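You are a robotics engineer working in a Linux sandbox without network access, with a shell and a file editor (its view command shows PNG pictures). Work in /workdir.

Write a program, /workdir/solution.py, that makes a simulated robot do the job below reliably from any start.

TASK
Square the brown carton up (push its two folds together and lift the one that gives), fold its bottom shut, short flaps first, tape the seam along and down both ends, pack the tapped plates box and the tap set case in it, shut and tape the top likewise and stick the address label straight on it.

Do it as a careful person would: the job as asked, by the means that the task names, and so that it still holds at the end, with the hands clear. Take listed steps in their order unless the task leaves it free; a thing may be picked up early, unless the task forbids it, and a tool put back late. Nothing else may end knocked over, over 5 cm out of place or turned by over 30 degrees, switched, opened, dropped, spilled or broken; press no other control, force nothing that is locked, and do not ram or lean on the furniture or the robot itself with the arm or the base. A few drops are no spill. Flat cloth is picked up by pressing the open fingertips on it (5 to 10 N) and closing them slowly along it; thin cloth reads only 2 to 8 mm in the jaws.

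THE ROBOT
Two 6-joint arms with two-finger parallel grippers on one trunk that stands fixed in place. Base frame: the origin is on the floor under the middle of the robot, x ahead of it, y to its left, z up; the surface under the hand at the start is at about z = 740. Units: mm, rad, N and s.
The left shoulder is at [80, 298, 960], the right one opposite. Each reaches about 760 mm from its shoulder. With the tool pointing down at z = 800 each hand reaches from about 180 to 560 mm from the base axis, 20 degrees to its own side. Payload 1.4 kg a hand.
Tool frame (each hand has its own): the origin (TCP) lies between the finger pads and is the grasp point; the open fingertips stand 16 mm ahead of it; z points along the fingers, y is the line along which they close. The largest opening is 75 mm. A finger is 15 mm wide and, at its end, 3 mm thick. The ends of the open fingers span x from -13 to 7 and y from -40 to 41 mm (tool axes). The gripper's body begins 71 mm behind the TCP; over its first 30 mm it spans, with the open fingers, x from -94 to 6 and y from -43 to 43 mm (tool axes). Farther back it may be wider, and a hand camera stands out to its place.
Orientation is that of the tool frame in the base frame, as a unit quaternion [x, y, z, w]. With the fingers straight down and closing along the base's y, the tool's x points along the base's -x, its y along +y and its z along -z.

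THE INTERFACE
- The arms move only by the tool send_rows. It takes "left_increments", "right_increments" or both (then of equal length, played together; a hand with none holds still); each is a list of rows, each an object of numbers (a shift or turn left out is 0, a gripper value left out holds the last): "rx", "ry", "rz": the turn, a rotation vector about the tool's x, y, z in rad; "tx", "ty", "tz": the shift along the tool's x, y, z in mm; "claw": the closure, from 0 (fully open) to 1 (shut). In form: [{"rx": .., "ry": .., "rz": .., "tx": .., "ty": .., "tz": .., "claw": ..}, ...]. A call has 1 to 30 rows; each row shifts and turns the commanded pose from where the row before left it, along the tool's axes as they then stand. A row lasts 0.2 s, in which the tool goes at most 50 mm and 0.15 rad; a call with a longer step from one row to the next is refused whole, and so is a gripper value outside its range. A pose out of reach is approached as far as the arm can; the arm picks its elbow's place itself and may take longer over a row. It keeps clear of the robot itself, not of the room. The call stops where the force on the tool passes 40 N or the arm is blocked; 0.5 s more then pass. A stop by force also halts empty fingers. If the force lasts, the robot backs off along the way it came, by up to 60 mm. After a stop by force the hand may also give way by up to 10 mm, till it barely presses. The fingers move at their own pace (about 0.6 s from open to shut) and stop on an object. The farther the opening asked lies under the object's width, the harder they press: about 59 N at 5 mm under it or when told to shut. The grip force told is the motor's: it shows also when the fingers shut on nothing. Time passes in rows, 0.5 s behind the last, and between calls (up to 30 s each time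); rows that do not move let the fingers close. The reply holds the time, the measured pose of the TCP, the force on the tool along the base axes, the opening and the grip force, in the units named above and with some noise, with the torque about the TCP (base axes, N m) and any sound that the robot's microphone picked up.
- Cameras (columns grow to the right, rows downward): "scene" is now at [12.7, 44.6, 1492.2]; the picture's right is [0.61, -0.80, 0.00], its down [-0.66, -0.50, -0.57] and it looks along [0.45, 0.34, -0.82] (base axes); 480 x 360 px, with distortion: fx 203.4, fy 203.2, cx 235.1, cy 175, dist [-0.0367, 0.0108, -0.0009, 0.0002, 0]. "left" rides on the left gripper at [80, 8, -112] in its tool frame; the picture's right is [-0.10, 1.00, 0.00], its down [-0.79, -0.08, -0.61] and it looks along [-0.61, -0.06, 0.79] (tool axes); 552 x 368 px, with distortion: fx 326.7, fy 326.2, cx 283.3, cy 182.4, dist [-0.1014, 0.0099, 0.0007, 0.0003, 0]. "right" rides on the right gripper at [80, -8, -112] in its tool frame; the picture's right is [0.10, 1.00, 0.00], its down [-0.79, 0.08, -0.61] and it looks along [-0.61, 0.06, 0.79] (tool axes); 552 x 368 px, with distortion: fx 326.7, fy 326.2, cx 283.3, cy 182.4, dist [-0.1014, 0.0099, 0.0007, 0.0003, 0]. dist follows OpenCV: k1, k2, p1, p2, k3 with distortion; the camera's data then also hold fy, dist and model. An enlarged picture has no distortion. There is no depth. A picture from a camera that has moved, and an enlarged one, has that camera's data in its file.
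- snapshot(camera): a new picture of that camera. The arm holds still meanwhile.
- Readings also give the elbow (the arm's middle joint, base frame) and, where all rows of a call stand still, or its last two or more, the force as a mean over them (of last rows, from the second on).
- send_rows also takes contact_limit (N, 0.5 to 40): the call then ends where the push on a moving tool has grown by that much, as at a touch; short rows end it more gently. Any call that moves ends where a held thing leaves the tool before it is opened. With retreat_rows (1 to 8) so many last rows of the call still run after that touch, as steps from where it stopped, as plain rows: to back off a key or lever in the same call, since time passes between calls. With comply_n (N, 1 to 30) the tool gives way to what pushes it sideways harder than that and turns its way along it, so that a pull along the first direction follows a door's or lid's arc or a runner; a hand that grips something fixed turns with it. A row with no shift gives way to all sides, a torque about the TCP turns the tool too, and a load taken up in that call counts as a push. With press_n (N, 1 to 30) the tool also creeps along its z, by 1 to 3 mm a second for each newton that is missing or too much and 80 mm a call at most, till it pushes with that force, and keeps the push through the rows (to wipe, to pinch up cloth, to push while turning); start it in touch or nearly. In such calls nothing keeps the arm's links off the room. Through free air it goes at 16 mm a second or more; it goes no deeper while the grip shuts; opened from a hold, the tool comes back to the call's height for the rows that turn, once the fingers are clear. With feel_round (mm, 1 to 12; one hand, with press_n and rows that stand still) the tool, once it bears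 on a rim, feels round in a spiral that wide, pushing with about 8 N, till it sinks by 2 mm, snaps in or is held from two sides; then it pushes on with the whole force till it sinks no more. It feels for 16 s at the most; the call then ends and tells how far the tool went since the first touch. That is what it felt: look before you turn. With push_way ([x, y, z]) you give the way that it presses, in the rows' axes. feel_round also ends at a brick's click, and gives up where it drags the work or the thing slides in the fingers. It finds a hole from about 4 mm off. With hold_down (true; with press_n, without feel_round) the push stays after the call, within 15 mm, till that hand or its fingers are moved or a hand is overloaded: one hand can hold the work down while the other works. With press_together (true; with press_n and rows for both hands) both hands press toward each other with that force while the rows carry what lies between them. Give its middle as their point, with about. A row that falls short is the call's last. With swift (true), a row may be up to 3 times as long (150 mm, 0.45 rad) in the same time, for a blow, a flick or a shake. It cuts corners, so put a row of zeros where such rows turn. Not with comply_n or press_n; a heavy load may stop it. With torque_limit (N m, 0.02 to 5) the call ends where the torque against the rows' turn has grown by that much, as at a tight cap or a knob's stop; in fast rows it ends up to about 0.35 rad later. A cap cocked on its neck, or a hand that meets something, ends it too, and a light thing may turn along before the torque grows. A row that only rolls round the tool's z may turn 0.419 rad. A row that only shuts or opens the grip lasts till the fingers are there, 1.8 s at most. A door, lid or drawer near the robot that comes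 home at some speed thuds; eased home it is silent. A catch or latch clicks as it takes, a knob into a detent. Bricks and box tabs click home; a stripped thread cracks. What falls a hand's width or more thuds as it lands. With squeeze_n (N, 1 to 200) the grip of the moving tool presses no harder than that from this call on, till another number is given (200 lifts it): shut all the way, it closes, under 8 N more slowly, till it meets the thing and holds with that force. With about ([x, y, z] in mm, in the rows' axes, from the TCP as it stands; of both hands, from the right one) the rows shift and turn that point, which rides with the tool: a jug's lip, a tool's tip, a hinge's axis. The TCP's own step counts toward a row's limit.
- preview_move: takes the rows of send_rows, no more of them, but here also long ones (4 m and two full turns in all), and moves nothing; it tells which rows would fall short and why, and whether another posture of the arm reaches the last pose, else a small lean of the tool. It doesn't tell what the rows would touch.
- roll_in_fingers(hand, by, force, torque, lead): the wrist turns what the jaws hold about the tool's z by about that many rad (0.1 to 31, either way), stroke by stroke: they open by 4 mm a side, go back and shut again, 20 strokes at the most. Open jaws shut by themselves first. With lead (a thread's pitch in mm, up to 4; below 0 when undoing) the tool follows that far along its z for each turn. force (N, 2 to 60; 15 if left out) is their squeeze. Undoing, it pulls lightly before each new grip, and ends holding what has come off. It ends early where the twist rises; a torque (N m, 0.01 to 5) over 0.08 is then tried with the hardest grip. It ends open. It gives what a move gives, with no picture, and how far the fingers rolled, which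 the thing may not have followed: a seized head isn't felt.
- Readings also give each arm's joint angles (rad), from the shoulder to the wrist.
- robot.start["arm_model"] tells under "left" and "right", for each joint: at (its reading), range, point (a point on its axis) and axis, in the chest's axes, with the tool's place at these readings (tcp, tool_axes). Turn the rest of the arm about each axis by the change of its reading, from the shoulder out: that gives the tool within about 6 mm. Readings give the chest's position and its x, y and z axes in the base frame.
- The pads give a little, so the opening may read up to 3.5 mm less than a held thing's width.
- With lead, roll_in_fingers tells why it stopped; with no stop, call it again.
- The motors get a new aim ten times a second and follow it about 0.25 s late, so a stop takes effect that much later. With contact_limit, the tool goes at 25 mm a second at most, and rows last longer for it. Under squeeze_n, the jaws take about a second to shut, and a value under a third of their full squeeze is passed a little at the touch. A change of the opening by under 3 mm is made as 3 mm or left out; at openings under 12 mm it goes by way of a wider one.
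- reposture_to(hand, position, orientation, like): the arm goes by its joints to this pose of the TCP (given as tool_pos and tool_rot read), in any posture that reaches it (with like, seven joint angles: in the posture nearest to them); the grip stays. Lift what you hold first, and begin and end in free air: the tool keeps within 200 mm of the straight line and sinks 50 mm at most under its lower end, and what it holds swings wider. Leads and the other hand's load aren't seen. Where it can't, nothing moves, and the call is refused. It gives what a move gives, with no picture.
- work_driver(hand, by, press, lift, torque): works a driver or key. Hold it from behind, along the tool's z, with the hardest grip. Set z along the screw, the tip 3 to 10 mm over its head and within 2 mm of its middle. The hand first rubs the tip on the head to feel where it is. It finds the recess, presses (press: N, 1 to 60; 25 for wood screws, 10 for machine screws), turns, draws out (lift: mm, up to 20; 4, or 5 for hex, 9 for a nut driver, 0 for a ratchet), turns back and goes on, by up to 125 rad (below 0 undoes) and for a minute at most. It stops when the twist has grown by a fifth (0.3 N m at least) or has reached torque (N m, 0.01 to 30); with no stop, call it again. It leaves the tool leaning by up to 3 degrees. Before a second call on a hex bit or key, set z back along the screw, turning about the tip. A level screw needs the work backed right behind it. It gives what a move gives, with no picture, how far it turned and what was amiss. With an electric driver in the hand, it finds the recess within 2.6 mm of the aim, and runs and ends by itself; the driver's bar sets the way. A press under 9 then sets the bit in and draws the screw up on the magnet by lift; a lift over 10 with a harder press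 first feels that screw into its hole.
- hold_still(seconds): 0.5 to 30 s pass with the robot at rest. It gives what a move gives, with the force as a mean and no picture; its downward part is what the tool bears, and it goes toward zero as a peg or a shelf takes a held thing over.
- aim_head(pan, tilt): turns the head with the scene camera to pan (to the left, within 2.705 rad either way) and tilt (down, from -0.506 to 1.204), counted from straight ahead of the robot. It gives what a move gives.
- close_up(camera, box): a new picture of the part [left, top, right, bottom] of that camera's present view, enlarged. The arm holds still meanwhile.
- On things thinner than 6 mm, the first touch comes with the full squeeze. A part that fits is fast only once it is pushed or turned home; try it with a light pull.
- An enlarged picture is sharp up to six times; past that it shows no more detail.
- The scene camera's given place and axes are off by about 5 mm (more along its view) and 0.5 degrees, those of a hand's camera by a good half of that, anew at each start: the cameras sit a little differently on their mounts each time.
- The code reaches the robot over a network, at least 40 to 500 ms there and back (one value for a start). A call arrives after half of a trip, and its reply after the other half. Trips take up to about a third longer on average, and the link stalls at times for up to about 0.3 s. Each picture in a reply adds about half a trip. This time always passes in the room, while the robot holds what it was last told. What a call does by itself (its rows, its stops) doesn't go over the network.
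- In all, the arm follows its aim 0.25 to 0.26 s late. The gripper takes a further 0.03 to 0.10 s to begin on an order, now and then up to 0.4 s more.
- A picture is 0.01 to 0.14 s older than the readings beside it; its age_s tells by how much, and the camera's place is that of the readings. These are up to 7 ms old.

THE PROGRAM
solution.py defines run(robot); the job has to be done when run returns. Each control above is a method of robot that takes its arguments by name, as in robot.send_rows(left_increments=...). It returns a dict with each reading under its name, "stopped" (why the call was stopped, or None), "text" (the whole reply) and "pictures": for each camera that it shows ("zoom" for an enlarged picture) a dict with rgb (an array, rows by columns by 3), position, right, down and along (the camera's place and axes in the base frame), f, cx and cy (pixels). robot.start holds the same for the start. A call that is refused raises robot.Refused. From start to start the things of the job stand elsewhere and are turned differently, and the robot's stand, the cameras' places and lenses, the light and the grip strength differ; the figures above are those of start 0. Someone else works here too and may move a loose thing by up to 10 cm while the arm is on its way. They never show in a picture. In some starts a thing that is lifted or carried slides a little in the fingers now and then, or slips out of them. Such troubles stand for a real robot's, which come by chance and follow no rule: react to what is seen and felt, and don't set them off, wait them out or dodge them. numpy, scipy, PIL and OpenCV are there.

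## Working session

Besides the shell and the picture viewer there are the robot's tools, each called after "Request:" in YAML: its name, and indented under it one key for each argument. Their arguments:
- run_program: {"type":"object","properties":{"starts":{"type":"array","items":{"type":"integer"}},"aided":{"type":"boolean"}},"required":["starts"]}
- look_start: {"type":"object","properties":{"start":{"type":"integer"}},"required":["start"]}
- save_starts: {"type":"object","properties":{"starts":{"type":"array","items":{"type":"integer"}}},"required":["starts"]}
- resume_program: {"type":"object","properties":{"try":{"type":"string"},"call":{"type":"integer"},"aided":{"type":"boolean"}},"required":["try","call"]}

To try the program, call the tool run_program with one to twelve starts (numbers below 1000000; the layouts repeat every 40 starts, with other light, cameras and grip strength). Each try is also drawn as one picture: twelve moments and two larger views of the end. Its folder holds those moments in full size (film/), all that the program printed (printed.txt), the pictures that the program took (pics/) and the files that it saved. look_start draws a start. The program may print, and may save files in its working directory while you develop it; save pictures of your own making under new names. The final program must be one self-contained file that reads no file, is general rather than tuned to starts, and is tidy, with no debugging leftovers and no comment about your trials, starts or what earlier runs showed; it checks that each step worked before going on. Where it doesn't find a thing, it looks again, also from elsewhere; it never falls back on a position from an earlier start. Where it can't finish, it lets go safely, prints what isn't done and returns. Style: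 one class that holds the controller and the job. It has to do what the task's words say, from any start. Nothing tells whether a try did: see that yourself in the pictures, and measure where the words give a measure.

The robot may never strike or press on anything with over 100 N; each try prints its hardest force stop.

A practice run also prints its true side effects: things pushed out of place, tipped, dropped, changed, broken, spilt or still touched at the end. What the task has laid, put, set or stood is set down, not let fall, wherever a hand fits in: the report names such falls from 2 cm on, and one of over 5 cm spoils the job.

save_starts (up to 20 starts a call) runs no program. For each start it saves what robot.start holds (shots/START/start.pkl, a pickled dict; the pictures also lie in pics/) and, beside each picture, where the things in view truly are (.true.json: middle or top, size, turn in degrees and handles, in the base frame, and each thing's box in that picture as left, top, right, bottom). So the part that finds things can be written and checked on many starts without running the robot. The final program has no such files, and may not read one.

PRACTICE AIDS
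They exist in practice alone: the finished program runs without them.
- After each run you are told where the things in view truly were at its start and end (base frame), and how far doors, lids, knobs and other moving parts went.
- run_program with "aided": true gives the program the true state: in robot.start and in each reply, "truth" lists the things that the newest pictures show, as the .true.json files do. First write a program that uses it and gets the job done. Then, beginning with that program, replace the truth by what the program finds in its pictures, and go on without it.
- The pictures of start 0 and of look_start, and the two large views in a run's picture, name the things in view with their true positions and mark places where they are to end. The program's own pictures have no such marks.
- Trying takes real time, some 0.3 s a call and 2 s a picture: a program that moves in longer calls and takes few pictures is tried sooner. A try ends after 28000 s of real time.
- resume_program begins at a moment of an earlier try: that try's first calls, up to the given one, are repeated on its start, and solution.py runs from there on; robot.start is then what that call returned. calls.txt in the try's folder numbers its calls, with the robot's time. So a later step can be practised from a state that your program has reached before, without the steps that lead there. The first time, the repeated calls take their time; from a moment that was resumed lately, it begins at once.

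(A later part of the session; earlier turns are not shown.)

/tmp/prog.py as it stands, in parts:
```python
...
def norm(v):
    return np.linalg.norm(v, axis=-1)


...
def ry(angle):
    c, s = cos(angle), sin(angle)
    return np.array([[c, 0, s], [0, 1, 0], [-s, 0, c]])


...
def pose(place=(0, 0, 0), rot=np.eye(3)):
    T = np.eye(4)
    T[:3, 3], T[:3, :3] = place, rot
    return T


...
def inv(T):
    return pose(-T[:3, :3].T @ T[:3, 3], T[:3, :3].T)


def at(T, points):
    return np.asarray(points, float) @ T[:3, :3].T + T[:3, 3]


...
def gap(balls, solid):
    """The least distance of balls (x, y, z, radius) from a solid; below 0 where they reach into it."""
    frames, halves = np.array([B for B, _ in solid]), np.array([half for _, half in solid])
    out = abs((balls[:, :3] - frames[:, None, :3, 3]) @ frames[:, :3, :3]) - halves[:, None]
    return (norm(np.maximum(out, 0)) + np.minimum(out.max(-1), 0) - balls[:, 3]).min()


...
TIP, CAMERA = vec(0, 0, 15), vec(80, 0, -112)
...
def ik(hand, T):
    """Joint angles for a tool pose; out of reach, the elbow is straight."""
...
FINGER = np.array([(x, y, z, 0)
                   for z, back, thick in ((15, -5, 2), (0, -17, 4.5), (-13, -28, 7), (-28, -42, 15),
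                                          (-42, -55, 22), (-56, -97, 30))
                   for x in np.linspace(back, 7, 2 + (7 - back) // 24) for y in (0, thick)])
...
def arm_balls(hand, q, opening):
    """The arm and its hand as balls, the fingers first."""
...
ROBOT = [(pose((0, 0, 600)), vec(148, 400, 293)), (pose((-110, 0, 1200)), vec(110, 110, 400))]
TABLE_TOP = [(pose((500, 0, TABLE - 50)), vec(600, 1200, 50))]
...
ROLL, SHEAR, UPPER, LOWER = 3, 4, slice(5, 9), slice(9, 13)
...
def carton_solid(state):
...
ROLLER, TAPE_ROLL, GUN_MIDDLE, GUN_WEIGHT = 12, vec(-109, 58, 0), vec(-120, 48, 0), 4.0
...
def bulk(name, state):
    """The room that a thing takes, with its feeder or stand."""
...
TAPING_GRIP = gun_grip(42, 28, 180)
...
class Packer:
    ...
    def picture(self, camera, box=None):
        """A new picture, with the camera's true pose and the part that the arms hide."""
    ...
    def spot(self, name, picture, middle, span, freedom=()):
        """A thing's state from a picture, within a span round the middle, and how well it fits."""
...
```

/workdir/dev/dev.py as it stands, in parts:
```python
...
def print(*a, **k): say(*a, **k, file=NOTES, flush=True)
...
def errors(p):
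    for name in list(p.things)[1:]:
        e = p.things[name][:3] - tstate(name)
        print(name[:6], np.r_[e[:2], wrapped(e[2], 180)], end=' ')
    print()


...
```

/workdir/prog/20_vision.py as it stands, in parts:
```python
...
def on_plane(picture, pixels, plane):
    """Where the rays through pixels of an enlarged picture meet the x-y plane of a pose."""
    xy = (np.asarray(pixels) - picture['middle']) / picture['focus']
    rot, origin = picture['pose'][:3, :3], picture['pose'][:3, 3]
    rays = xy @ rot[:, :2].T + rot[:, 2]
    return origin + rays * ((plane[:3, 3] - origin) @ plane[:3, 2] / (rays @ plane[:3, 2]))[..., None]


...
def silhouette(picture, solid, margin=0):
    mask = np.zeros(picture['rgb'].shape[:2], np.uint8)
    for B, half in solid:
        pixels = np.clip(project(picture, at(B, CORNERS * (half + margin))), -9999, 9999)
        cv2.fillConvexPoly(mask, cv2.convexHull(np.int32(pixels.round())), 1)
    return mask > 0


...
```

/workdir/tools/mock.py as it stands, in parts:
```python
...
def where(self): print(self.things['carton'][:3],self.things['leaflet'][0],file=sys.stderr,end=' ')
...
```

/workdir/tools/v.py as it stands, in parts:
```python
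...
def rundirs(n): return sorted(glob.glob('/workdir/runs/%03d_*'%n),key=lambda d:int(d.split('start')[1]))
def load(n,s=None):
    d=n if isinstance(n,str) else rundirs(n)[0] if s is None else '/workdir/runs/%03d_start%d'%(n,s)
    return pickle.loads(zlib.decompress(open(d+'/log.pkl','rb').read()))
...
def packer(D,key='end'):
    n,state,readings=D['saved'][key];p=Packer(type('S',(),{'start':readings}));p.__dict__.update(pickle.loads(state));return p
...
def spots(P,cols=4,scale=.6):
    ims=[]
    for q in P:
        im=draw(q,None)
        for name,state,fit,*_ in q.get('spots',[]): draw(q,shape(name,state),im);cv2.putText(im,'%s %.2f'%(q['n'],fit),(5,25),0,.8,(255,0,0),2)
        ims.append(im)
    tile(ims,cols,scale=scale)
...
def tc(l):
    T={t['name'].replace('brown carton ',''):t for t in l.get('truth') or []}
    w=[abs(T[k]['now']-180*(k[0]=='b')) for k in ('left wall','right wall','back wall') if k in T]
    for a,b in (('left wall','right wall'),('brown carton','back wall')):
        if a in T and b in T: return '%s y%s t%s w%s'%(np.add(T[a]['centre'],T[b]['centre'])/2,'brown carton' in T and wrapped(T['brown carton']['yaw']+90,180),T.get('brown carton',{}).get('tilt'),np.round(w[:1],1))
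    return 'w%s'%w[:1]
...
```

```bash
cd /workdir && cat tools/v.py && cat dev/dev.py && ls runs/079_start13 runs/079_start13/film | head -40
```

```text
import sys,json,pickle,glob,os,zlib,time
exec(compile(''.join(open(f).read() for f in sorted(glob.glob('/workdir/prog/*.py'))),'/tmp/prog.py','exec'))
open('/tmp/prog.py','w').write(''.join(open(f).read() for f in sorted(glob.glob('/workdir/prog/*.py'))))
np.set_printoptions(precision=1,suppress=True,linewidth=200)
def rundirs(n): return sorted(glob.glob('/workdir/runs/%03d_*'%n),key=lambda d:int(d.split('start')[1]))
def load(n,s=None):
    d=n if isinstance(n,str) else rundirs(n)[0] if s is None else '/workdir/runs/%03d_start%d'%(n,s)
    return pickle.loads(zlib.decompress(open(d+'/log.pkl','rb').read()))
def tile(ims,cols,out='/workdir/view/a.png',scale=1):
    ims=[i['rgb'] if isinstance(i,dict) else i for i in ims]
    ims=[np.uint8(i*255) if i.dtype==bool else np.uint8(np.clip(i,0,255)) for i in ims]
    H=max(i.shape[0] for i in ims);W=max(i.shape[1] for i in ims)
    M=np.zeros((((len(ims)+cols-1)//cols)*H,cols*W,3),np.uint8)
    for k,i in enumerate(ims): M[k//cols*H:k//cols*H+i.shape[0],k%cols*W:k%cols*W+i.shape[1]]=i if i.ndim==3 else i[...,None]
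    cv2.imwrite(out,cv2.resize(M[:,:,::-1],None,fx=scale,fy=scale,interpolation=cv2.INTER_AREA if scale<1 else cv2.INTER_CUBIC))
def draw(p,solid,im=None,col=(0,255,255),hid=True):
    im=p['rgb'].copy() if im is None else im
    if hid: cv2.drawContours(im,cv2.findContours(np.uint8(p['hidden']),cv2.RETR_LIST,cv2.CHAIN_APPROX_NONE)[0],-1,(255,0,255),1)
    for c in (corners(solid) if solid else []): cv2.polylines(im,[cv2.convexHull(np.int32(np.clip(project(p,c),-9999,9999)*16))],True,col,1,cv2.LINE_AA,4)
    return im
def packer(D,key='end'):
    n,state,readings=D['saved'][key];p=Packer(type('S',(),{'start':readings}));p.__dict__.update(pickle.loads(state));return p
def layout(s):
    T={}
    for f in glob.glob('/workdir/shots/%d/pics/*.true.json'%s):
        for t in json.load(open(f))['things']: T[t['name'].replace('brown carton ','')]=t
    return T
def rect(p,F,hx,hy,s=3,grid=10):
    U,V=np.meshgrid(np.arange(-hx,hx,1/s),np.arange(hy,-hy,-1/s));uv=project(p,at(F,np.stack([U,V,0*U],-1))).astype(np.float32)
    im=cv2.remap(p['rgb'],uv[...,0],uv[...,1],cv2.INTER_CUBIC)
    if grid:
        g=im.copy();g[(hy%grid)*s::grid*s]=g[:,(hx%grid)*s::grid*s]=(0,255,255);g[hy*s]=g[:,hx*s]=(255,0,0);im=cv2.addWeighted(im,.7,g,.3,0)
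    return im
def spots(P,cols=4,scale=.6):
    ims=[]
    for q in P:
        im=draw(q,None)
        for name,state,fit,*_ in q.get('spots',[]): draw(q,shape(name,state),im);cv2.putText(im,'%s %.2f'%(q['n'],fit),(5,25),0,.8,(255,0,0),2)
        ims.append(im)
    tile(ims,cols,scale=scale)
def trace(D,who,hands=(L,R),F=np.eye(4),most=14,skip=0):
    n=0
    for i,l in enumerate(D['log']):
        if who in l['who'] and l['control'] in('send_rows','hold_still'):
            n+=1
            if n<=skip: continue
            if n>most+skip: break
            print(i+1+D['offset'],l['who'][-1],*['%s %s d%s F%s o%.0f'%(h[0],at(inv(F)@l['tool'][h],TIP),(at(l['aim'][h],TIP)-at(l['tool'][h],TIP))@F[:3,:3],(vec(*l[h+'_wrist_force'])@F[:3,:3]).round(),l[h+'_opening']) for h in hands])
def tc(l):
    T={t['name'].replace('brown carton ',''):t for t in l.get('truth') or []}
    w=[abs(T[k]['now']-180*(k[0]=='b')) for k in ('left wall','right wall','back wall') if k in T]
    for a,b in (('left wall','right wall'),('brown carton','back wall')):
        if a in T and b in T: return '%s y%s t%s w%s'%(np.add(T[a]['centre'],T[b]['centre'])/2,'brown carton' in T and wrapped(T['brown carton']['yaw']+90,180),T.get('brown carton',{}).get('tilt'),np.round(w[:1],1))
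    return 'w%s'%w[:1]
def trace(D,who,hands=(L,R),F=np.eye(4),most=14,skip=0,since=0):
    n=0
    for i,l in enumerate(D['log']):
        if who in l['who'] and l['control'] in('send_rows','hold_still') and i+1+D['offset']>=since:
            n+=1
            if n<=skip: continue
            if n>most+skip: break
            I=lambda v:str(np.round(v).astype(int).tolist()).replace(', ',' ')
            print(i+1+D['offset'],l['who'][-1],*['%s%s d%s F%s o%.0f'%(h[0],I(at(inv(F)@l['tool'][h],TIP)),I((at(l['aim'][h],TIP)-at(l['tool'][h],TIP))@F[:3,:3]),I(vec(*l[h+'_wrist_force'])@F[:3,:3]),l[h+'_opening']) for h in hands],tc(l))
def taping(D,since=0,most=16):
    n=0;st=None
    for i,l in enumerate(D['log']):
        k=i+1+D['offset']
        if k<since or 'roll' not in l['who']: continue
        if st is None: st=[q for q in D['pics'] if q['n']<k][-1]['things']['carton'];F=lid(st);print(st[:3])
        G=l['tool'][R]@inv(TAPING_GRIP);A=l['aim'][R]@inv(TAPING_GRIP);I=lambda v:str(np.round(v).astype(int).tolist()).replace(', ',' ')
        T={t['name']:t for t in l.get('truth') or []};g=T.get('red tape gun')
        print(k,'roller',I(at(inv(F),G[:3,3])),'d',I((A-G)[:3,3]@F[:3,:3]),'F',I(vec(*l['right_wrist_force'])@F[:3,:3]),'handle err',g and I((g['handles'][0]-at(G,(-235,33,0)))@F[:3,:3]),l.get('heard') or '',tc(l)[:22])
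        n+=1
        if n>=most: break
def lifting(D,most=12):
    for n in [i+1+D['offset'] for i,l in enumerate(D['log']) if 'lift_fold' in l['who'] and 'lift_fold' not in D['log'][i-1]['who']]:
        st=[q for q in D['pics'] if q['n']<n][-1]['things']['carton'];F=on_table(st);o=[]
        for l in D['log'][n-2-D['offset']:][:most+2]:
            if o and 'lift_fold' not in l['who']: break
            o.append('z%.1f F%.0f %s'%(at(inv(F)@l['tool'][R],TIP)[2],norm(vec(*l['right_wrist_force'])),tc(l).split(' ')[-1]))
        print(n,' | '.join(o))


import base64, pickle, time, traceback, zlib
np.set_printoptions(precision=1, suppress=True, linewidth=200)
VERBOSE, ENDS = 0, []
say, NOTES = print, open('notes.txt', 'w')
def print(*a, **k): say(*a, **k, file=NOTES, flush=True)
KEEP = {}
LOG, TRUTH, SAVED, PICS = [], {}, {}, []


def note_truth(reply):
    for t in reply.get('truth') or []:
        TRUTH[t['name'].replace('brown carton ', '')] = dict(t, n=len(LOG))


class Dev(Packer):
    def call(self, control, **arguments):
        reply = super().call(control, **arguments)
        who = [f.name for f in traceback.extract_stack() if f.name not in ('call', 'play', 'run', '<module>')][-5:]
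        LOG.append(dict({k: v for k, v in reply.items() if k != 'pictures'}, control=control, who=who,
                        tool={h: self.tool(h) for h in SIDE}, aim={h: self.aim(h) for h in SIDE}))
        note_truth(reply)
        if control in ('send_rows', 'hold_still'):
            extra = [l for l in reply['text'].split('\n') if not l.startswith(('time_s', 'left_', 'right_', 'chest', 'head p', 'stop', 'heard: rip', 'heard: snap')) and 'joints allow' not in l]
            if extra or reply['stopped']:
                print('  #%d' % (len(LOG) + OFFSET), who[-3:], (reply['stopped'] or '')[:110], [e[:150] for e in extra])
        return reply

    def picture(self, camera, box=None):
        p = super().picture(camera, box)
        PICS.append(dict(p, camera=camera, n=len(LOG) + OFFSET, things=dict(self.things), read={h: self.read_pose(h) for h in SIDE}, tool={h: self.tool(h) for h in SIDE}, truth=dict(TRUTH)))
        return p

    def spot(self, name, picture, middle, span, freedom=()):
        state, fit = super().spot(name, picture, middle, span, freedom)
        for q in PICS[::-1]:
            if q['rgb'] is picture['rgb']:
                q.setdefault('spots', []).append((name, state, fit, middle, span, freedom));break
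        self.last_spot = state, fit
        return state, fit

    def still_there(self, name, camera='scene'):
        before = self.things[name]
        ok = super().still_there(name, camera)
        d = (self.last_spot[0] - before)[:3]
        if VERBOSE or not ok or norm(d) > 5 or self.last_spot[1] < .85: print('  there?', name[:6], camera, ok, d, '%.2f' % self.last_spot[1], 'pic', len(PICS) - 1)
        return ok

    def checkpoint(self, key):
        SAVED[key] = (len(LOG) + OFFSET, pickle.dumps(dict({k: v for k, v in self.__dict__.items() if k not in ('robot', 'readings')}, truth={k: dict(v, n=-1) for k, v in TRUTH.items()})),
                      {k: v for k, v in self.readings.items() if k not in ('pictures', 'truth', 'arm_model')})


def tflaps(end):
    return [round(TRUTH.get(k + ' ' + end + ' flap', {}).get('now', -99)) for k in ('front', 'back', 'left', 'right')]


def tcarton():
    try:
        fresh = lambda k: TRUTH.get(k, {}).get('n') == len(LOG)
        a, b = ('left wall', 'right wall') if fresh('left wall') and fresh('right wall') else ('brown carton', 'back wall')
        wall = [abs(TRUTH[k]['now'] - 180 * (k[0] == 'b')) for k in ('left wall', 'right wall', 'back wall') if fresh(k)]
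        c = TRUTH['brown carton']
        return '%s yaw %.0f tilt %.0f wall %s %s%s' % (np.add(TRUTH[a]['centre'], TRUTH[b]['centre']) / 2, wrapped(c['yaw'] + 90, 180), c['tilt'], wall[:1], ' '.join(str(tflaps(e)) for e in ENDS), ' STALE' * (not (fresh(a) and fresh(b))))
    except KeyError:
        return ''


def run(robot):
    p = Dev.__new__(Dev)
    if RESUME:
        state, readings = pickle.loads(zlib.decompress(base64.b64decode(RESUME)))
        p.__init__(type('Start', (), {'start': {**readings, **robot.start}}))
        p.__dict__.update(pickle.loads(state), robot=robot)
    else:
        p.__init__(robot)
    if RESUME and p.pan is None: p.pan = 0
    if RESUME and p.drawings is None:
        p.drawings = np.zeros((0, 4))
    TRUTH.update(p.__dict__.pop('truth', {}))
    note_truth(robot.start)
    t0 = time.process_time()
    try:
        experiment(p)
    except Exception as e:
        say(*['%s:%d' % (f.name, f.lineno) for f in traceback.extract_tb(e.__traceback__)[1:]], repr(e)[:300])
    finally:
        p.checkpoint('end')
        try:
            blind(p)
        except Exception:
            pass
        print('calls', len(LOG), 'pics', len(PICS), 'cpu %.0f' % (time.process_time() - t0))
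        open('log.pkl', 'wb').write(zlib.compress(pickle.dumps(dict(log=LOG, saved=SAVED, pics=PICS, offset=OFFSET)), 1))


def tstate(name):
    T = TRUTH
    try:
        if name == 'carton':
            a, b = (vec(*T[k]['centre']) for k in ('brown carton', 'back wall'))
            return vec(*((a + b) / 2)[:2], T['brown carton']['yaw'] + 90)
        if name == 'gun':
            g = T['red tape gun']
            return vec(*(g['handles'][0] + rz(g['yaw']) @ vec(131, 24, 0))[:2], g['yaw'])
        t = T['address label' if name == 'label' else name]
        return vec(*t['centre'][:2], t['yaw'] + 90 * (name == 'label'))
    except KeyError:
        return np.full(3, np.nan)


def errors(p):
    for name in list(p.things)[1:]:
        e = p.things[name][:3] - tstate(name)
        print(name[:6], np.r_[e[:2], wrapped(e[2], 180)], end=' ')
    print()


def blind(p):
    p.picture('scene', [120, 90, 400, 300])
    for h in SIDE:
        if h not in p.held and 1 < p.opening(h) < 5: p.grip(h, 40)
        p.travel(h, fk(h, vec(0.75 * SIDE[h], -0.3, 1.2, -0.3, 0, 0)))
    p.call('aim_head', pan=0, tilt=-0.5); p.picture('scene')


def tlabel():
    t = TRUTH.get('address label')
    return t and '%s yaw %s tilt %s z %s%s' % (t['centre'], t['yaw'], t['tilt'], t['foot_top_z'], ' STALE' * (t['n'] != len(LOG)))


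def troll():
    """Angle of the carton's axis (top to bottom) over the level, from whichever parts are in view."""
    fresh = lambda k: TRUTH.get(k, {}).get('n') == len(LOG)
    for w in ('back', 'left', 'right', 'front'):
        ks = [k for k in (w + ' bottom flap', w + ' wall', w + ' top flap') if fresh(k) and ('wall' in k or abs(TRUTH[k]['now']) < 8)]
        if len(ks) > 1:
            d = np.subtract(TRUTH[ks[0]]['centre'], TRUTH[ks[-1]]['centre'])
            return 'roll %.0f' % bearing((-d[0], d[2]))
runs/079_start13:
calls.txt
film
film.png
log.pkl
notes.txt
pics
printed.txt
solution.py

runs/079_start13/film:
00_0s.png
01_18s.png
02_48s.png
03_75s.png
04_101s.png
05_129s.png
06_174s.png
07_216s.png
08_272s.png
09_344s.png
10_449s.png
11_521s.png
```

View /workdir/runs/079_start13/film.png

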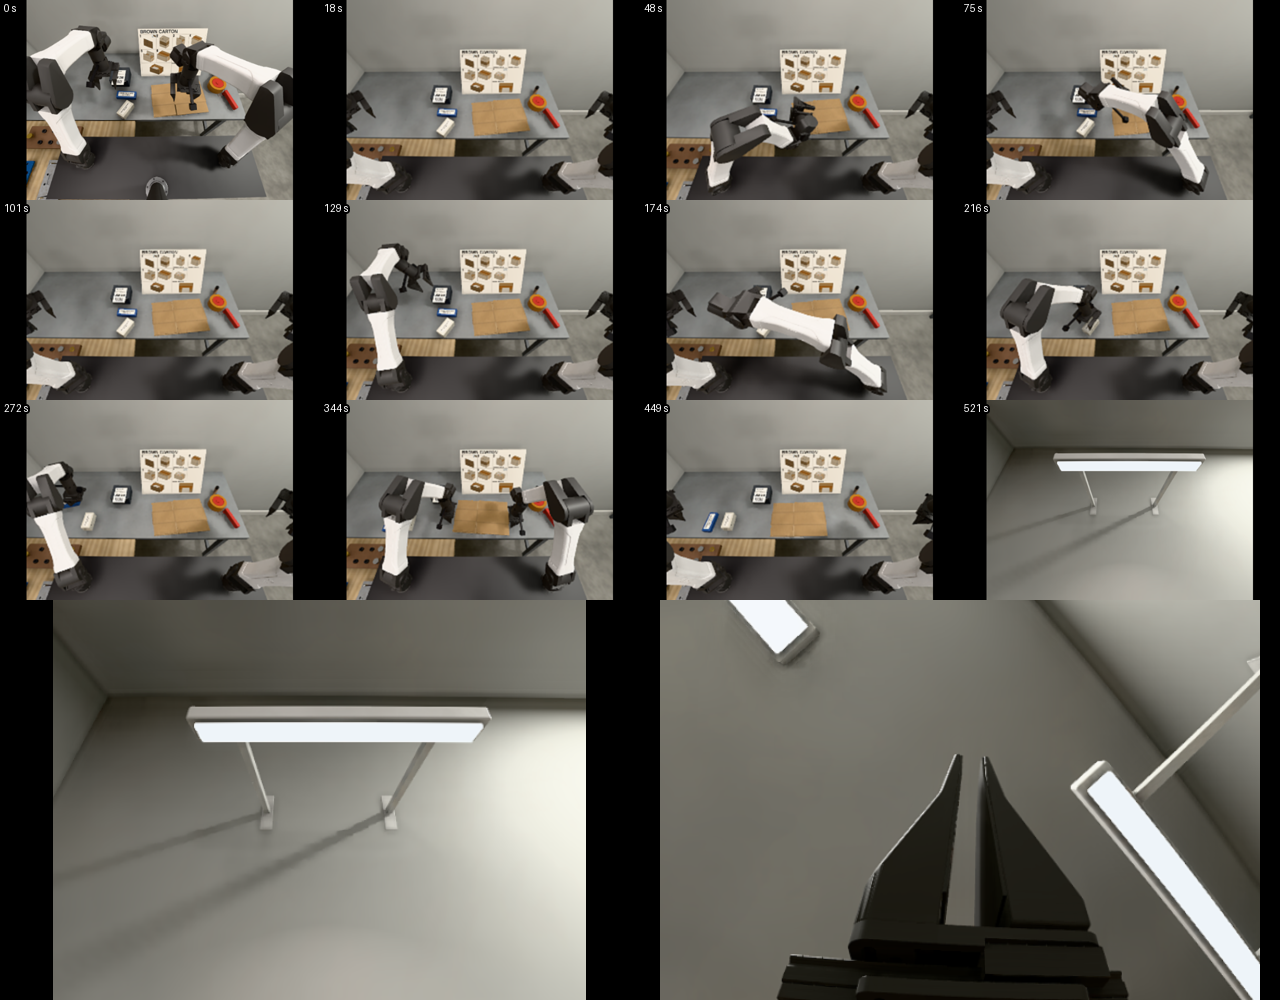

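```bash
cd /workdir && cat > /tmp/a.py <<'E'
exec(open('tools/v.py').read())
D=load(79,13);p=packer(D,1)
print({k:v.round(1) for k,v in p.errors.items()})
for n in (141,142,226,227,228,306,307):
    l=D['log'][n-1];th=[q for q in D['pics'] if q['n']<n][-1]['things']
    q=ik(L,l['tool'][L]);b=arm_balls(L,q,l['left_opening'] if 'left_opening' in l else 0)
    print(n,l['control'],l['who'][-2:],at(l['tool'][L],TIP),np.degrees(q),l.get('left_wrist_force'),l.get('left_ft_torque'))
    if l.get('stopped'):
        print(l['stopped']);print({k:round(gap(b,bulk(k,s))) for k,s in th.items()},gap(b,ROBOT),gap(b,TABLE_TOP),gap(b[2*len(FINGER):],TABLE_TOP))
E
python3 /tmp/a.py
```

```text
{'scene camera': array([ 2.4, -6.4, -8.1, -0.2, -0.5, -0.8]), 'leaflet': array([ 0. ,  0. ,  1.2,  1. , -0.8, -0. ]), 'left base': array([ 8. ,  3.2, -8. ,  0. , -0.4,  0. ]), 'right base': array([-10.1,  -1.7,   2. ,  -0. ,  -0.5,   0. ]), 'left joints': array([ 0.9,  0.4, -1.8,  7.5, -0.8, -1.4]), 'right joints': array([ 1.1,  0.1, -0.2, -2.1, -0.5,  2.9]), 'left camera': array([ 0.5,  0.1, -3.1, -0.5, -0.1,  0.1]), 'right camera': array([-1.4, -1.2, -0.9, -0.2, -0. ,  0.1])}
141 snapshot ['picture', 'picture'] [306.7 200.8 846.4] [-23.1  14.  116.7  49.1   0.1   7.2] None None
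142 send_rows ['pick', 'move'] [328.9 184.6 785.7] [-23.9  26.3 115.5  38.   -0.6   7.1] [0.7, 1.1, 4.5] [-0.13, 0.1, 0.05]
stopped in row 6 (left hand): the force on the tool passed its limit at 43 N (the readings are from after the stop); the commanded pose is now the measured one
{'leaflet': 209, 'label': 54, 'gun': 439, 'carton': 123, 'tap set case': 59, 'tapped plates box': 7} 91.55313719999985 45.26900926119458 129.385335174592
226 send_rows ['approach', 'travel'] [393.2 187.5 780.9] [  5.   41.7 110.3  27.3 -51.5   1.3] [-10.1, 18.3, 26.9] [1.65, -2.38, 2.26]
227 close_up ['picture', 'picture'] [393.2 187.5 780.9] [  5.   41.7 110.3  27.3 -51.5   1.3] None None
228 send_rows ['square', 'move'] [393.8 186.3 786. ] [  5.2  41.5 110.1  27.9 -53.    2.3] [-6.6, 5.8, 16.1] [1.16, -1.36, 0.95]
stopped in row 3 (left hand): the force on the tool passed its limit at 46 N (the readings are from after the stop); the commanded pose is now the measured one
{'leaflet': 199, 'label': 0, 'gun': 531, 'carton': 50, 'tapped plates box': 91, 'tap set case': 181} 90.95702582908757 43.76567197450379 66.16612791306136
306 close_up ['picture', 'picture'] [260.6 484.1 993.5] [ 41.4  -3.4 100.7  69.1   2.   -1.4] None None
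307 send_rows ['approach', 'travel'] [399.2 215.3 781. ] [  7.7  42.8 104.8  36.  -46.5   4.2] [0.7, 1.3, 1.9] [0.15, -0.18, 0.12]
stopped in row 12 (left hand): the force on the tool passed its limit at 52 N (the readings are from after the stop); the commanded pose is now the measured one
{'leaflet': 205, 'label': 11, 'gun': 559, 'carton': 59, 'tapped plates box': 79, 'tap set case': 175} 89.59931184944344 39.517313814885824 70.79500828668574
```

```bash
cd /workdir && cat > /tmp/a.py <<'E'
exec(open('tools/v.py').read())
D=load(79,13)
for n in range(138,147):
    l=D['log'][n-1];print(n,l['who'][-1],[(t['centre'],t['yaw']) for t in l.get('truth') or [] if t['name'].startswith('tapped')])
print([ (q['n'],q['spots'][0][1:3]) for q in D['pics'] if q['n']==141])
for s,a,b in ((11,360,520),(14,380,470)):
    D=load(79,s);last=None
    for i,l in enumerate(D['log']):
        if a<i+1<b and l['control']=='send_rows' and l['who'][-2] in('tip_over','face_robot'):
            t=tc(l)
            print(i+1,l['who'][-2][:4],at(l['tool'][L],TIP).round(),t,end=' | ') if t!=last and len(t)>10 else None
            last=t
    print()
E
python3 /tmp/a.py
```

```text
138 picture [([343.0, 181.0, 762.0], 148.0)]
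139 picture [([343.0, 181.0, 762.0], 148.0)]
140 travel [([343.0, 181.0, 762.0], 148.0)]
141 picture [([343.0, 181.0, 762.0], 148.0)]
142 move [([355.0, 154.0, 762.0], 149.0)]
143 move [([355.0, 154.0, 762.0], 149.0)]
144 grip [([355.0, 154.0, 762.0], 149.0)]
145 move [([355.0, 154.0, 762.0], 149.0)]
146 grip [([355.0, 154.0, 762.0], 149.0)]
[(141, (array([329.2, 185.9, -31.4]), np.float64(1.0197440188193776)))]
370 face [296.  10. 851.] [401.5 -48.  856. ] y58.0 t90 w[87.4] | 371 face [389. 104. 851.] [409.  -5. 856.] y2.0 t90 w[87.4] | 372 face [391. 138. 849.] [409.   -4.5 856. ] y2.0 t90 w[87.4] | 380 tip_ [340. 104. 844.] [410.   -6.  856.5] y2.0 t90 w[87.4] | 381 tip_ [397. 104. 914.] [434.5  -7.5 877.5] y0.0 t165 w[87.4] | 382 tip_ [397. 104. 861.] [424.5  -8.  822.5] y0.0 t176 w[87.4] | 383 tip_ [396. 139. 861.] [424.   -7.5 813.5] y0.0 t180 w[87.4] | 391 tip_ [353. 101. 809.] [424.5  -7.  813.5] y0.0 t180 w[87.4] | 392 tip_ [411. 101. 879.] [419.5  -8.5 830.5] y-1.0 t83 w[87.4] | 393 tip_ [412. 102. 842.] [425.5  -8.5 793. ] y-1.0 t88 w[87.4] | 394 tip_ [414. 138. 840.] [425.5  -7.  787. ] y0.0 t90 w[87.4] | 401 face [458. 104. 808.] [426.   -8.5 787. ] y-1.0 t90 w[87.4] | 402 face [392. 103. 808.] [361.  -5. 787.] y-3.0 t90 w[87.4] | 414 tip_ [331. 104. 810.] [361.   -5.5 787. ] y-3.0 t90 w[87.4] | 415 tip_ [392. 103. 878.] [411.5  -7.  853.5] y-3.0 t72 w[87.4] | 416 tip_ [392. 103. 841.] [412.   -6.5 816. ] y-3.0 t71 w[87.4] | 417 tip_ [395. 139. 841.] [406.5  -5.  787. ] y-1.0 t90 w[87.4] | 425 face [393. 103. 808.] [361.5  -4.5 787. ] y-3.0 t90 w[87.4] | 438 tip_ [394. 105. 878.] [410.   -4.5 852.5] y-4.0 t68 w[87.4] | 439 tip_ [393. 104. 842.] [409.   -5.5 816.5] y-4.0 t66 w[87.4] | 440 tip_ [395. 141. 841.] [399.   -3.5 787. ] y-4.0 t90 w[87.4] | 453 face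 [394. 103. 809.] [360.   -6.5 787. ] y-1.0 t90 w[87.4] | 466 tip_ [389. 103. 878.] [415.5  -6.  854. ] y-2.0 t80 w[87.4] | 467 tip_ [389. 104. 840.] [414.   -5.5 816. ] y-2.0 t77 w[87.3] | 468 tip_ [388. 140. 840.] [406.5  -4.  787. ] y-1.0 t90 w[87.3] | 476 face [392. 104. 808.] [360.5  -5.  787. ] y-3.0 t90 w[87.3] | 488 tip_ [331. 104. 809.] [360.5  -5.  787.5] y-3.0 t90 w[87.3] | 489 tip_ [391. 103. 878.] [412.5  -5.5 852.5] y-3.0 t73 w[87.3] | 490 tip_ [391. 104. 841.] [411.   -5.5 816.5] y-3.0 t71 w[87.3] | 491 tip_ [392. 141. 841.] [407.   -3.5 787. ] y-1.0 t90 w[87.3] | 510 face [393. 104. 809.] [363.5  -4.5 787. ] y-3.0 t90 w[87.3] | 
381 tip_ [398. 143. 865.] [416.   -4.5 813.5] y-1.0 t180 w[87.9] | 389 tip_ [351. 106. 812.] [417.   -3.  813.5] y-1.0 t180 w[87.9] | 390 tip_ [410. 105. 884.] [426.  -3. 787.] y-3.0 t90 w[87.9] | 391 tip_ [410. 105. 850.] [426.5  -3.  787. ] y-3.0 t90 w[87.9] | 392 tip_ [412. 143. 843.] [426.  -3. 787.] y-3.0 t90 w[87.9] | 400 face [392. 105. 811.] [363.5  -2.  787. ] y-3.0 t90 w[87.9] | 430 tip_ [331. 106. 813.] [363.5  -3.  787. ] y-2.0 t90 w[87.9] | 431 tip_ [390. 106. 882.] [397.5  -2.5 849.5] y-2.0 t49 w[87.9] | 432 tip_ [388. 105. 853.] [396.  -2. 822.] y-2.0 t50 w[87.9] | 433 tip_ [390. 142. 844.] [348.    0.5 787. ] y-3.0 t90 w[87.9] | 441 tip_ [321. 112. 813.] [348.    2.5 787. ] y-4.0 t90 w[87.9] | 442 tip_ [380. 110. 881.] [385.   2. 849.] y-3.0 t53 w[87.9] | 443 tip_ [378. 109. 853.] [384.    2.5 821. ] y-3.0 t53 w[87.9] | 444 tip_ [381. 147. 844.] [340.5   6.5 787. ] y-3.0 t90 w[87.9] | 460 face [374. 129. 809.] [341.   9. 787.] y-3.0 t90 w[87.9] | 461 face [390. 105. 810.] [356.   -1.5 788. ] y-3.0 t90 w[87.9] | 462 face [390. 140. 811.] [356.5  -2.  787. ] y-3.0 t90 w[87.9] | 
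```

```bash
cd /workdir && cat > /tmp/a.py <<'E'
exec(open('tools/v.py').read())
P=[]
for s,a,b in ((11,383,386),(11,394,398),(14,392,396),(14,401,406)):
    D=load(79,s)
    Q=[q for q in D['pics'] if a<q['n']<=b and 'spots' in q][:1]
    for q in Q:
        for sp in q['spots']:
            print(s,q['n'],sp[1].round(),round(sp[2],2));P.append(dict(q,spots=[sp]))
spots(P,4,.65)
E
python3 /tmp/a.py; ./show colour_mask; ./show channels; ./show fit_outline; ./show silhouette
```

```text
11 386 [412.  -2.   0.  90.  -3.  90.  90.  90.  90.   0.   0.   0.   0.] 0.94
11 386 [372.   3.  -1.   0.   3.  90.  90.  90.  90.   0.   0.   0.   0.] 0.85
11 397 [414.  -5.  -0.   0.   2.   0.   0.   0.   0.  90.  90.  90.  90.] 0.86
11 397 [390.   0.   0.  90.  -1.  90.  90.  90.  90.   0.   0.   0.   0.] 0.9
14 395 [420.   2.  -2.   0.   3.   0.   0.   0.   0.  90.  90.  90.  90.] 0.88
14 395 [390.   0.   0.  90.  -1.  90.  90.  90.  90.   0.   0.   0.   0.] 0.88
14 404 [393.  11.   1.  90.   7.  90.  90.  90.  90.   0.   0.   0.   0.] 0.69
def colour_mask(picture, name, grey):
    red, green, blue = channels(picture, grey)
    mask = {'carton': (red - blue > 0.34) & (red - green < 0.65), 'gun': red - green > 0.65,
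            'tap set case': blue - red > 0.22}[name]
    return binary_opening(binary_fill_holes(mask & ~picture['hidden']), iterations=2)

def channels(picture, grey):
    return np.log(cv2.GaussianBlur(picture['rgb'] / grey, (0, 0), 0.7) + 0.15).transpose(2, 0, 1)

def fit_outline(picture, mask, solid_of, state, freedom):
    """The state near a given one whose solid has the mask's outline; and how well they agree, up to 1."""
    pixel = norm(vec(*state[:2], TABLE) - picture['pose'][:3, 3]) / picture['focus'][0]
    unseen = np.pad(binary_dilation(picture['hidden'], iterations=2)[2:-2, 2:-2], 2, constant_values=True)
    outside = distance_transform_edt(~(mask | unseen))
    rim = np.argwhere(border(mask) & ~unseen & silhouette(picture, solid_of(state), 35))[:, ::-1]
    rim = rim[::1 + len(rim) // 300]
    free = np.flatnonzero(freedom)
    shares = np.linspace(0, 1, 4)[:, None, None, None]

    def changed(change):
        return state + np.bincount(free, change * freedom[free], len(state))

    def misfit(change):
        pixels = project(picture, corners(solid_of(changed(change))))
        depths = []
        for box in pixels:
            hull = box[cv2.convexHull(np.float32(box), returnPoints=False)[:, 0]]
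            normals = (np.roll(hull, -1, 0) - hull)[:, ::-1] * (1, -1)
            depths.append(((rim @ normals.T - (hull * normals).sum(1)) / (norm(normals) + 1e-9)).max(1))
        edges = pixels[:, EDGES[:, 0]] * shares + pixels[:, EDGES[:, 1]] * (1 - shares)
        beyond = np.maximum(sample(outside, edges, 0).ravel() - 0.5, 0)
        return np.r_[(np.min(depths, 0) + 0.5) * pixel, 0.5 * beyond * pixel, 3 * change]

    change = np.zeros(len(free))
    for loss in ('soft_l1', 'cauchy'):
        change = least_squares(misfit, change, loss=loss, f_scale=2, xtol=1e-3, ftol=1e-4, max_nfev=25).x
    solid = solid_of(changed(change))
    model = silhouette(picture, solid) & ~unseen
    spilt = mask & silhouette(picture, solid, 35) & ~binary_fill_holes(silhouette(picture, solid, 2)) & ~unseen
    outline = border(binary_fill_holes(silhouette(picture, solid))) & ~unseen
    met = (distance_transform_edt(~border(mask))[outline] * pixel < 4).sum() / max(outline.sum(), 20)
    return changed(change), (met + (model & mask).sum() / max((model | spilt).sum(), 50)) / 2

def silhouette(picture, solid, margin=0):
    mask = np.zeros(picture['rgb'].shape[:2], np.uint8)
    for B, half in solid:
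        pixels = np.clip(project(picture, at(B, CORNERS * (half + margin))), -9999, 9999)
        cv2.fillConvexPoly(mask, cv2.convexHull(np.int32(pixels.round())), 1)
    return mask > 0
```

View /workdir/view/a.png

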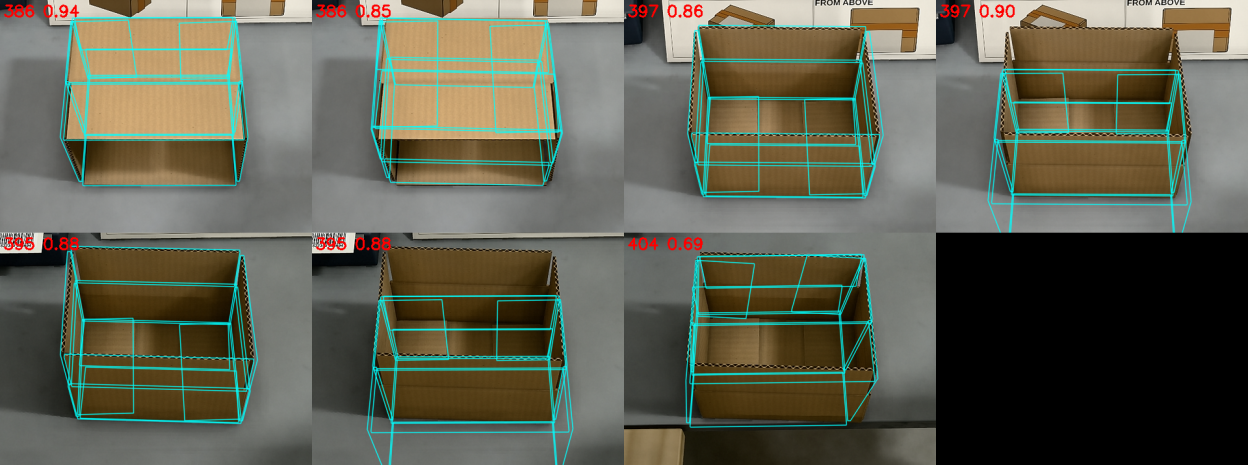

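```bash
cd /workdir && ./show on_plane; cat > /tmp/a.py <<'E'
exec(open('tools/v.py').read())
def shading_fit(picture, solid, mode):
    pixels = np.argwhere(silhouette(picture, solid) & ~picture['hidden'])[::7]
    depths = [np.where(silhouette(picture, [(B, half)])[tuple(pixels.T)],
                       norm(on_plane(picture, pixels[:, ::-1], B @ pose(rot=ry(90))) - picture['pose'][:3, 3]), np.inf)
              for B, half in solid]
    plate, light = np.argmin(depths, 0), np.log(picture['rgb'][tuple(pixels.T)].mean(1) + 20)
    means = np.bincount(plate, light) / np.maximum(np.bincount(plate), 1)
    return 1 - (light - means[plate]).var() / light.var()
out=[]
for r in (73,74,77,78,79):
  for d in rundirs(r):
    D=load(d);p=packer(D);seen=set();o=[]
    for q in D['pics']:
        S=q.get('spots',[])
        if len(S)==2 and S[0][0]=='carton' and S[0][3][ROLL]!=S[1][3][ROLL] and S[0][4][0]<30:
            key=tuple(S[0][3][[3,5,9]]>0)
            if key in seen: continue
            seen.add(key)
            p.things=q['things']
            c=q['truth']['brown carton']
            st=[x for x in D['pics'] if x['n']<q['n'] and x.get('spots')][-1]['spots'][0][1]
            F=[p.spot('carton',q,np.r_[st[:3],s[3][3:]],s[4],s[5]) for s in S]
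            out.append((d,q,F))
            o.append('z%.0f fit %.2f/%.2f sh %.2f/%.2f'%(c['centre'][2],F[0][1],F[1][1],*[shading_fit(q,carton_solid(f[0]),0) for f in F]))
    print(d[-11:],' | '.join(o))
pickle.dump(out,open('/tmp/flips.pkl','wb'))
E
OMP_NUM_THREADS=1 python3 /tmp/a.py
```

```text
def on_plane(picture, pixels, plane):
    """Where the rays through pixels of an enlarged picture meet the x-y plane of a pose."""
    xy = (np.asarray(pixels) - picture['middle']) / picture['focus']
    rot, origin = picture['pose'][:3, :3], picture['pose'][:3, 3]
    rays = xy @ rot[:, :2].T + rot[:, 2]
    return origin + rays * ((plane[:3, 3] - origin) @ plane[:3, 2] / (rays @ plane[:3, 2]))[..., None]

/073_start1 
/074_start2 
/074_start3 
/074_start4 
/074_start5 
/077_start2 z856 fit 0.88/0.68 sh 0.47/0.27 | z885 fit 0.97/0.89 sh 0.60/0.44 | z787 fit 0.89/0.89 sh 0.31/0.11
/077_start3 z856 fit 0.88/0.68 sh 0.50/0.31 | z856 fit 0.41/0.99 sh 0.67/0.82
/077_start6 z856 fit 0.88/0.67 sh 0.41/0.24 | z885 fit 0.96/0.88 sh 0.68/0.51 | z787 fit 0.87/0.87 sh 0.27/0.04
/077_start7 
/078_start3 z856 fit 0.90/0.67 sh 0.51/0.31 | z885 fit 0.97/0.87 sh 0.71/0.51 | z787 fit 0.89/0.88 sh 0.34/0.07
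/078_start7 z856 fit 0.87/0.65 sh 0.42/0.14 | z885 fit 0.98/0.88 sh 0.73/0.56 | z787 fit 0.87/0.83 sh 0.39/0.06
/078_start8 z856 fit 0.89/0.72 sh 0.41/0.23 | z885 fit 0.91/0.86 sh 0.65/0.49 | z787 fit 0.89/0.89 sh 0.25/0.04
/078_start9 z856 fit 0.87/0.71 sh 0.43/0.22 | z885 fit 0.96/0.88 sh 0.73/0.54 | z787 fit 0.86/0.85 sh 0.33/0.04
079_start10 z856 fit 0.85/0.64 sh 0.37/0.25 | z885 fit 0.96/0.85 sh 0.71/0.52 | z787 fit 0.86/0.87 sh 0.27/0.04
079_start11 z856 fit 0.87/0.68 sh 0.40/0.27 | z885 fit 0.94/0.85 sh 0.61/0.43 | z787 fit 0.86/0.90 sh 0.21/0.06
079_start12 z856 fit 0.87/0.66 sh 0.45/0.29 | z885 fit 0.96/0.86 sh 0.73/0.52 | z787 fit 0.88/0.87 sh 0.33/0.06
079_start13 
079_start14 z856 fit 0.88/0.66 sh 0.43/0.27 | z885 fit 0.95/0.86 sh 0.66/0.52 | z787 fit 0.88/0.88 sh 0.24/0.03
079_start15 z856 fit 0.90/0.67 sh 0.46/0.22 | z885 fit 0.97/0.88 sh 0.74/0.51 | z787 fit 0.87/0.87 sh 0.32/0.06
```

```bash
cd /workdir; grep -n -A9 '^SOUGHT' prog/20_vision.py; ./show find_coloured; cat > /tmp/a.py <<'E'
exec(open('tools/v.py').read())
D=load(79,12);p=packer(D)
for n in (349,350,352,556,557,559,570):
    l=D['log'][n-1];G=l['tool'][R]@inv(TAPING_GRIP);print(n,l['who'][-1],at(G,GUN_MIDDLE).round(),G[:3,2].round(1),[(t['centre'],t['yaw'],t['tilt']) for t in l.get('truth') or [] if 'gun' in t['name']])
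P=[[q for q in D['pics'] if a<q['n']<b and q.get('spots',[[0]])[0][0]==nm][-1] for a,b,nm in((350,364,'gun'),(557,571,'gun'))]+[q for q in D['pics'] if q['n']<157][-3:-2]
print([q['spots'][0][:3] for q in P],P[-1]['things'])
spots(P,3,.7)
E
python3 /tmp/a.py; cat tools/m.py
```

```text
274:SOUGHT = {'leaflet': (vec(610, -50, 0), (130, 250, 14), ()),
275-          'label': (vec(560, 150, 0), (210, 300, 70), ('leaflet',)),
276-          'gun': (vec(500, -320, 20), (220, 200, 90), ()),
277-          'carton': (np.r_[420, -70, 15, form(90, 88)], (170, 220, 85), ('gun',)),
278-          'tap set case': (vec(450, 160, 0), (230, 460, 90), ('label',)),
279-          'tapped plates box': (vec(450, 160, 0), (230, 460, 90), ('leaflet', 'label', 'tap set case'))}
def find_coloured(picture, mask, solid, middle, span):
    """About where a solid, given at the origin, lies within a mask."""
    points = balls_of(solid, 25)[:, :3]
    points = np.random.default_rng(0).permutation(points)[:120]
    image = cv2.GaussianBlur(np.where(picture['hidden'], 0.5, mask), (0, 0), 2)

    def score(states, step):
        return sample(image, project(picture, spread(points, states)), 0.3).mean(-1)

    return search(score, middle, span, 20, norm(points[:, :2]).max())[0]

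349 move [ 413. -386.  803.] [-0.  0.  1.] [([391.0, -406.0, 804.0], 49.0, 2)]
350 travel [ 444. -356.  845.] [-0.4  0.1  0.9] [([440.0, -420.0, 769.0], 64.0, 0)]
352 grip [ 444. -356.  845.] [-0.4  0.1  0.9] [([440.0, -420.0, 769.0], 64.0, 0)]
556 move [ 401. -397.  805.] [-0.  0.  1.] [([382.0, -415.0, 801.0], 52.0, 1)]
557 travel [ 476. -304.  872.] [-0.8 -0.3  0.4] [([497.0, -252.0, 769.0], 169.0, 0)]
559 grip [ 476. -304.  872.] [-0.8 -0.3  0.4] [([497.0, -252.0, 769.0], 169.0, 0)]
570 picture [ 209. -458.  960.] [-0.5  0.5  0.7] [([497.0, -252.0, 769.0], 169.0, 0)]
[('gun', array([ 448.3, -378.9,   66.4]), np.float64(0.9312116506360943)), ('gun', array([ 458.4, -249.8,  170.1]), np.float64(0.9013589374957212)), ('tap set case', array([510.3, 189.8, -91.4]), np.float64(0.9711586831367727))] {'leaflet': array([ 653.5, -129.4,    0.6]), 'label': array([643. , 182.2,   5. ]), 'gun': array([ 528.7, -364.9,    1.5]), 'carton': array([ 444.9, -118.4,   -6.2,   90. ,   89.6,    0. ,    0. ,    0. ,    0. ,    0. ,    0. ,    0. ,    0. ]), 'tap set case': array([510.2, 190.8, -91.4]), 'tapped plates box': array([360., 380.,   0.])}
exec(open('/workdir/tools/mock.py').read())
import builtins,io,contextlib
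from multiprocessing import Pool
def f(s):
    o=io.StringIO()
    with contextlib.redirect_stdout(o):
        m=Mock(mock_things(s));t=time.process_time();print(s,end=' ')
        try:
            with contextlib.redirect_stdout(io.StringIO()):
                for n in sys.argv[2:]: eval('m.'+n+'()'*('(' not in n))
        except Exception as e: print(*['%s:%d' % (f.name, f.lineno) for f in traceback.extract_tb(e.__traceback__)[1:]], repr(e)[:300])
        print('%.0fs'%(time.process_time()-t),end='');m.report(*eval(os.environ.get("LIM","4,4,28")))
    return o.getvalue()
print(''.join(Pool().map(f,eval(sys.argv[1]))))
```

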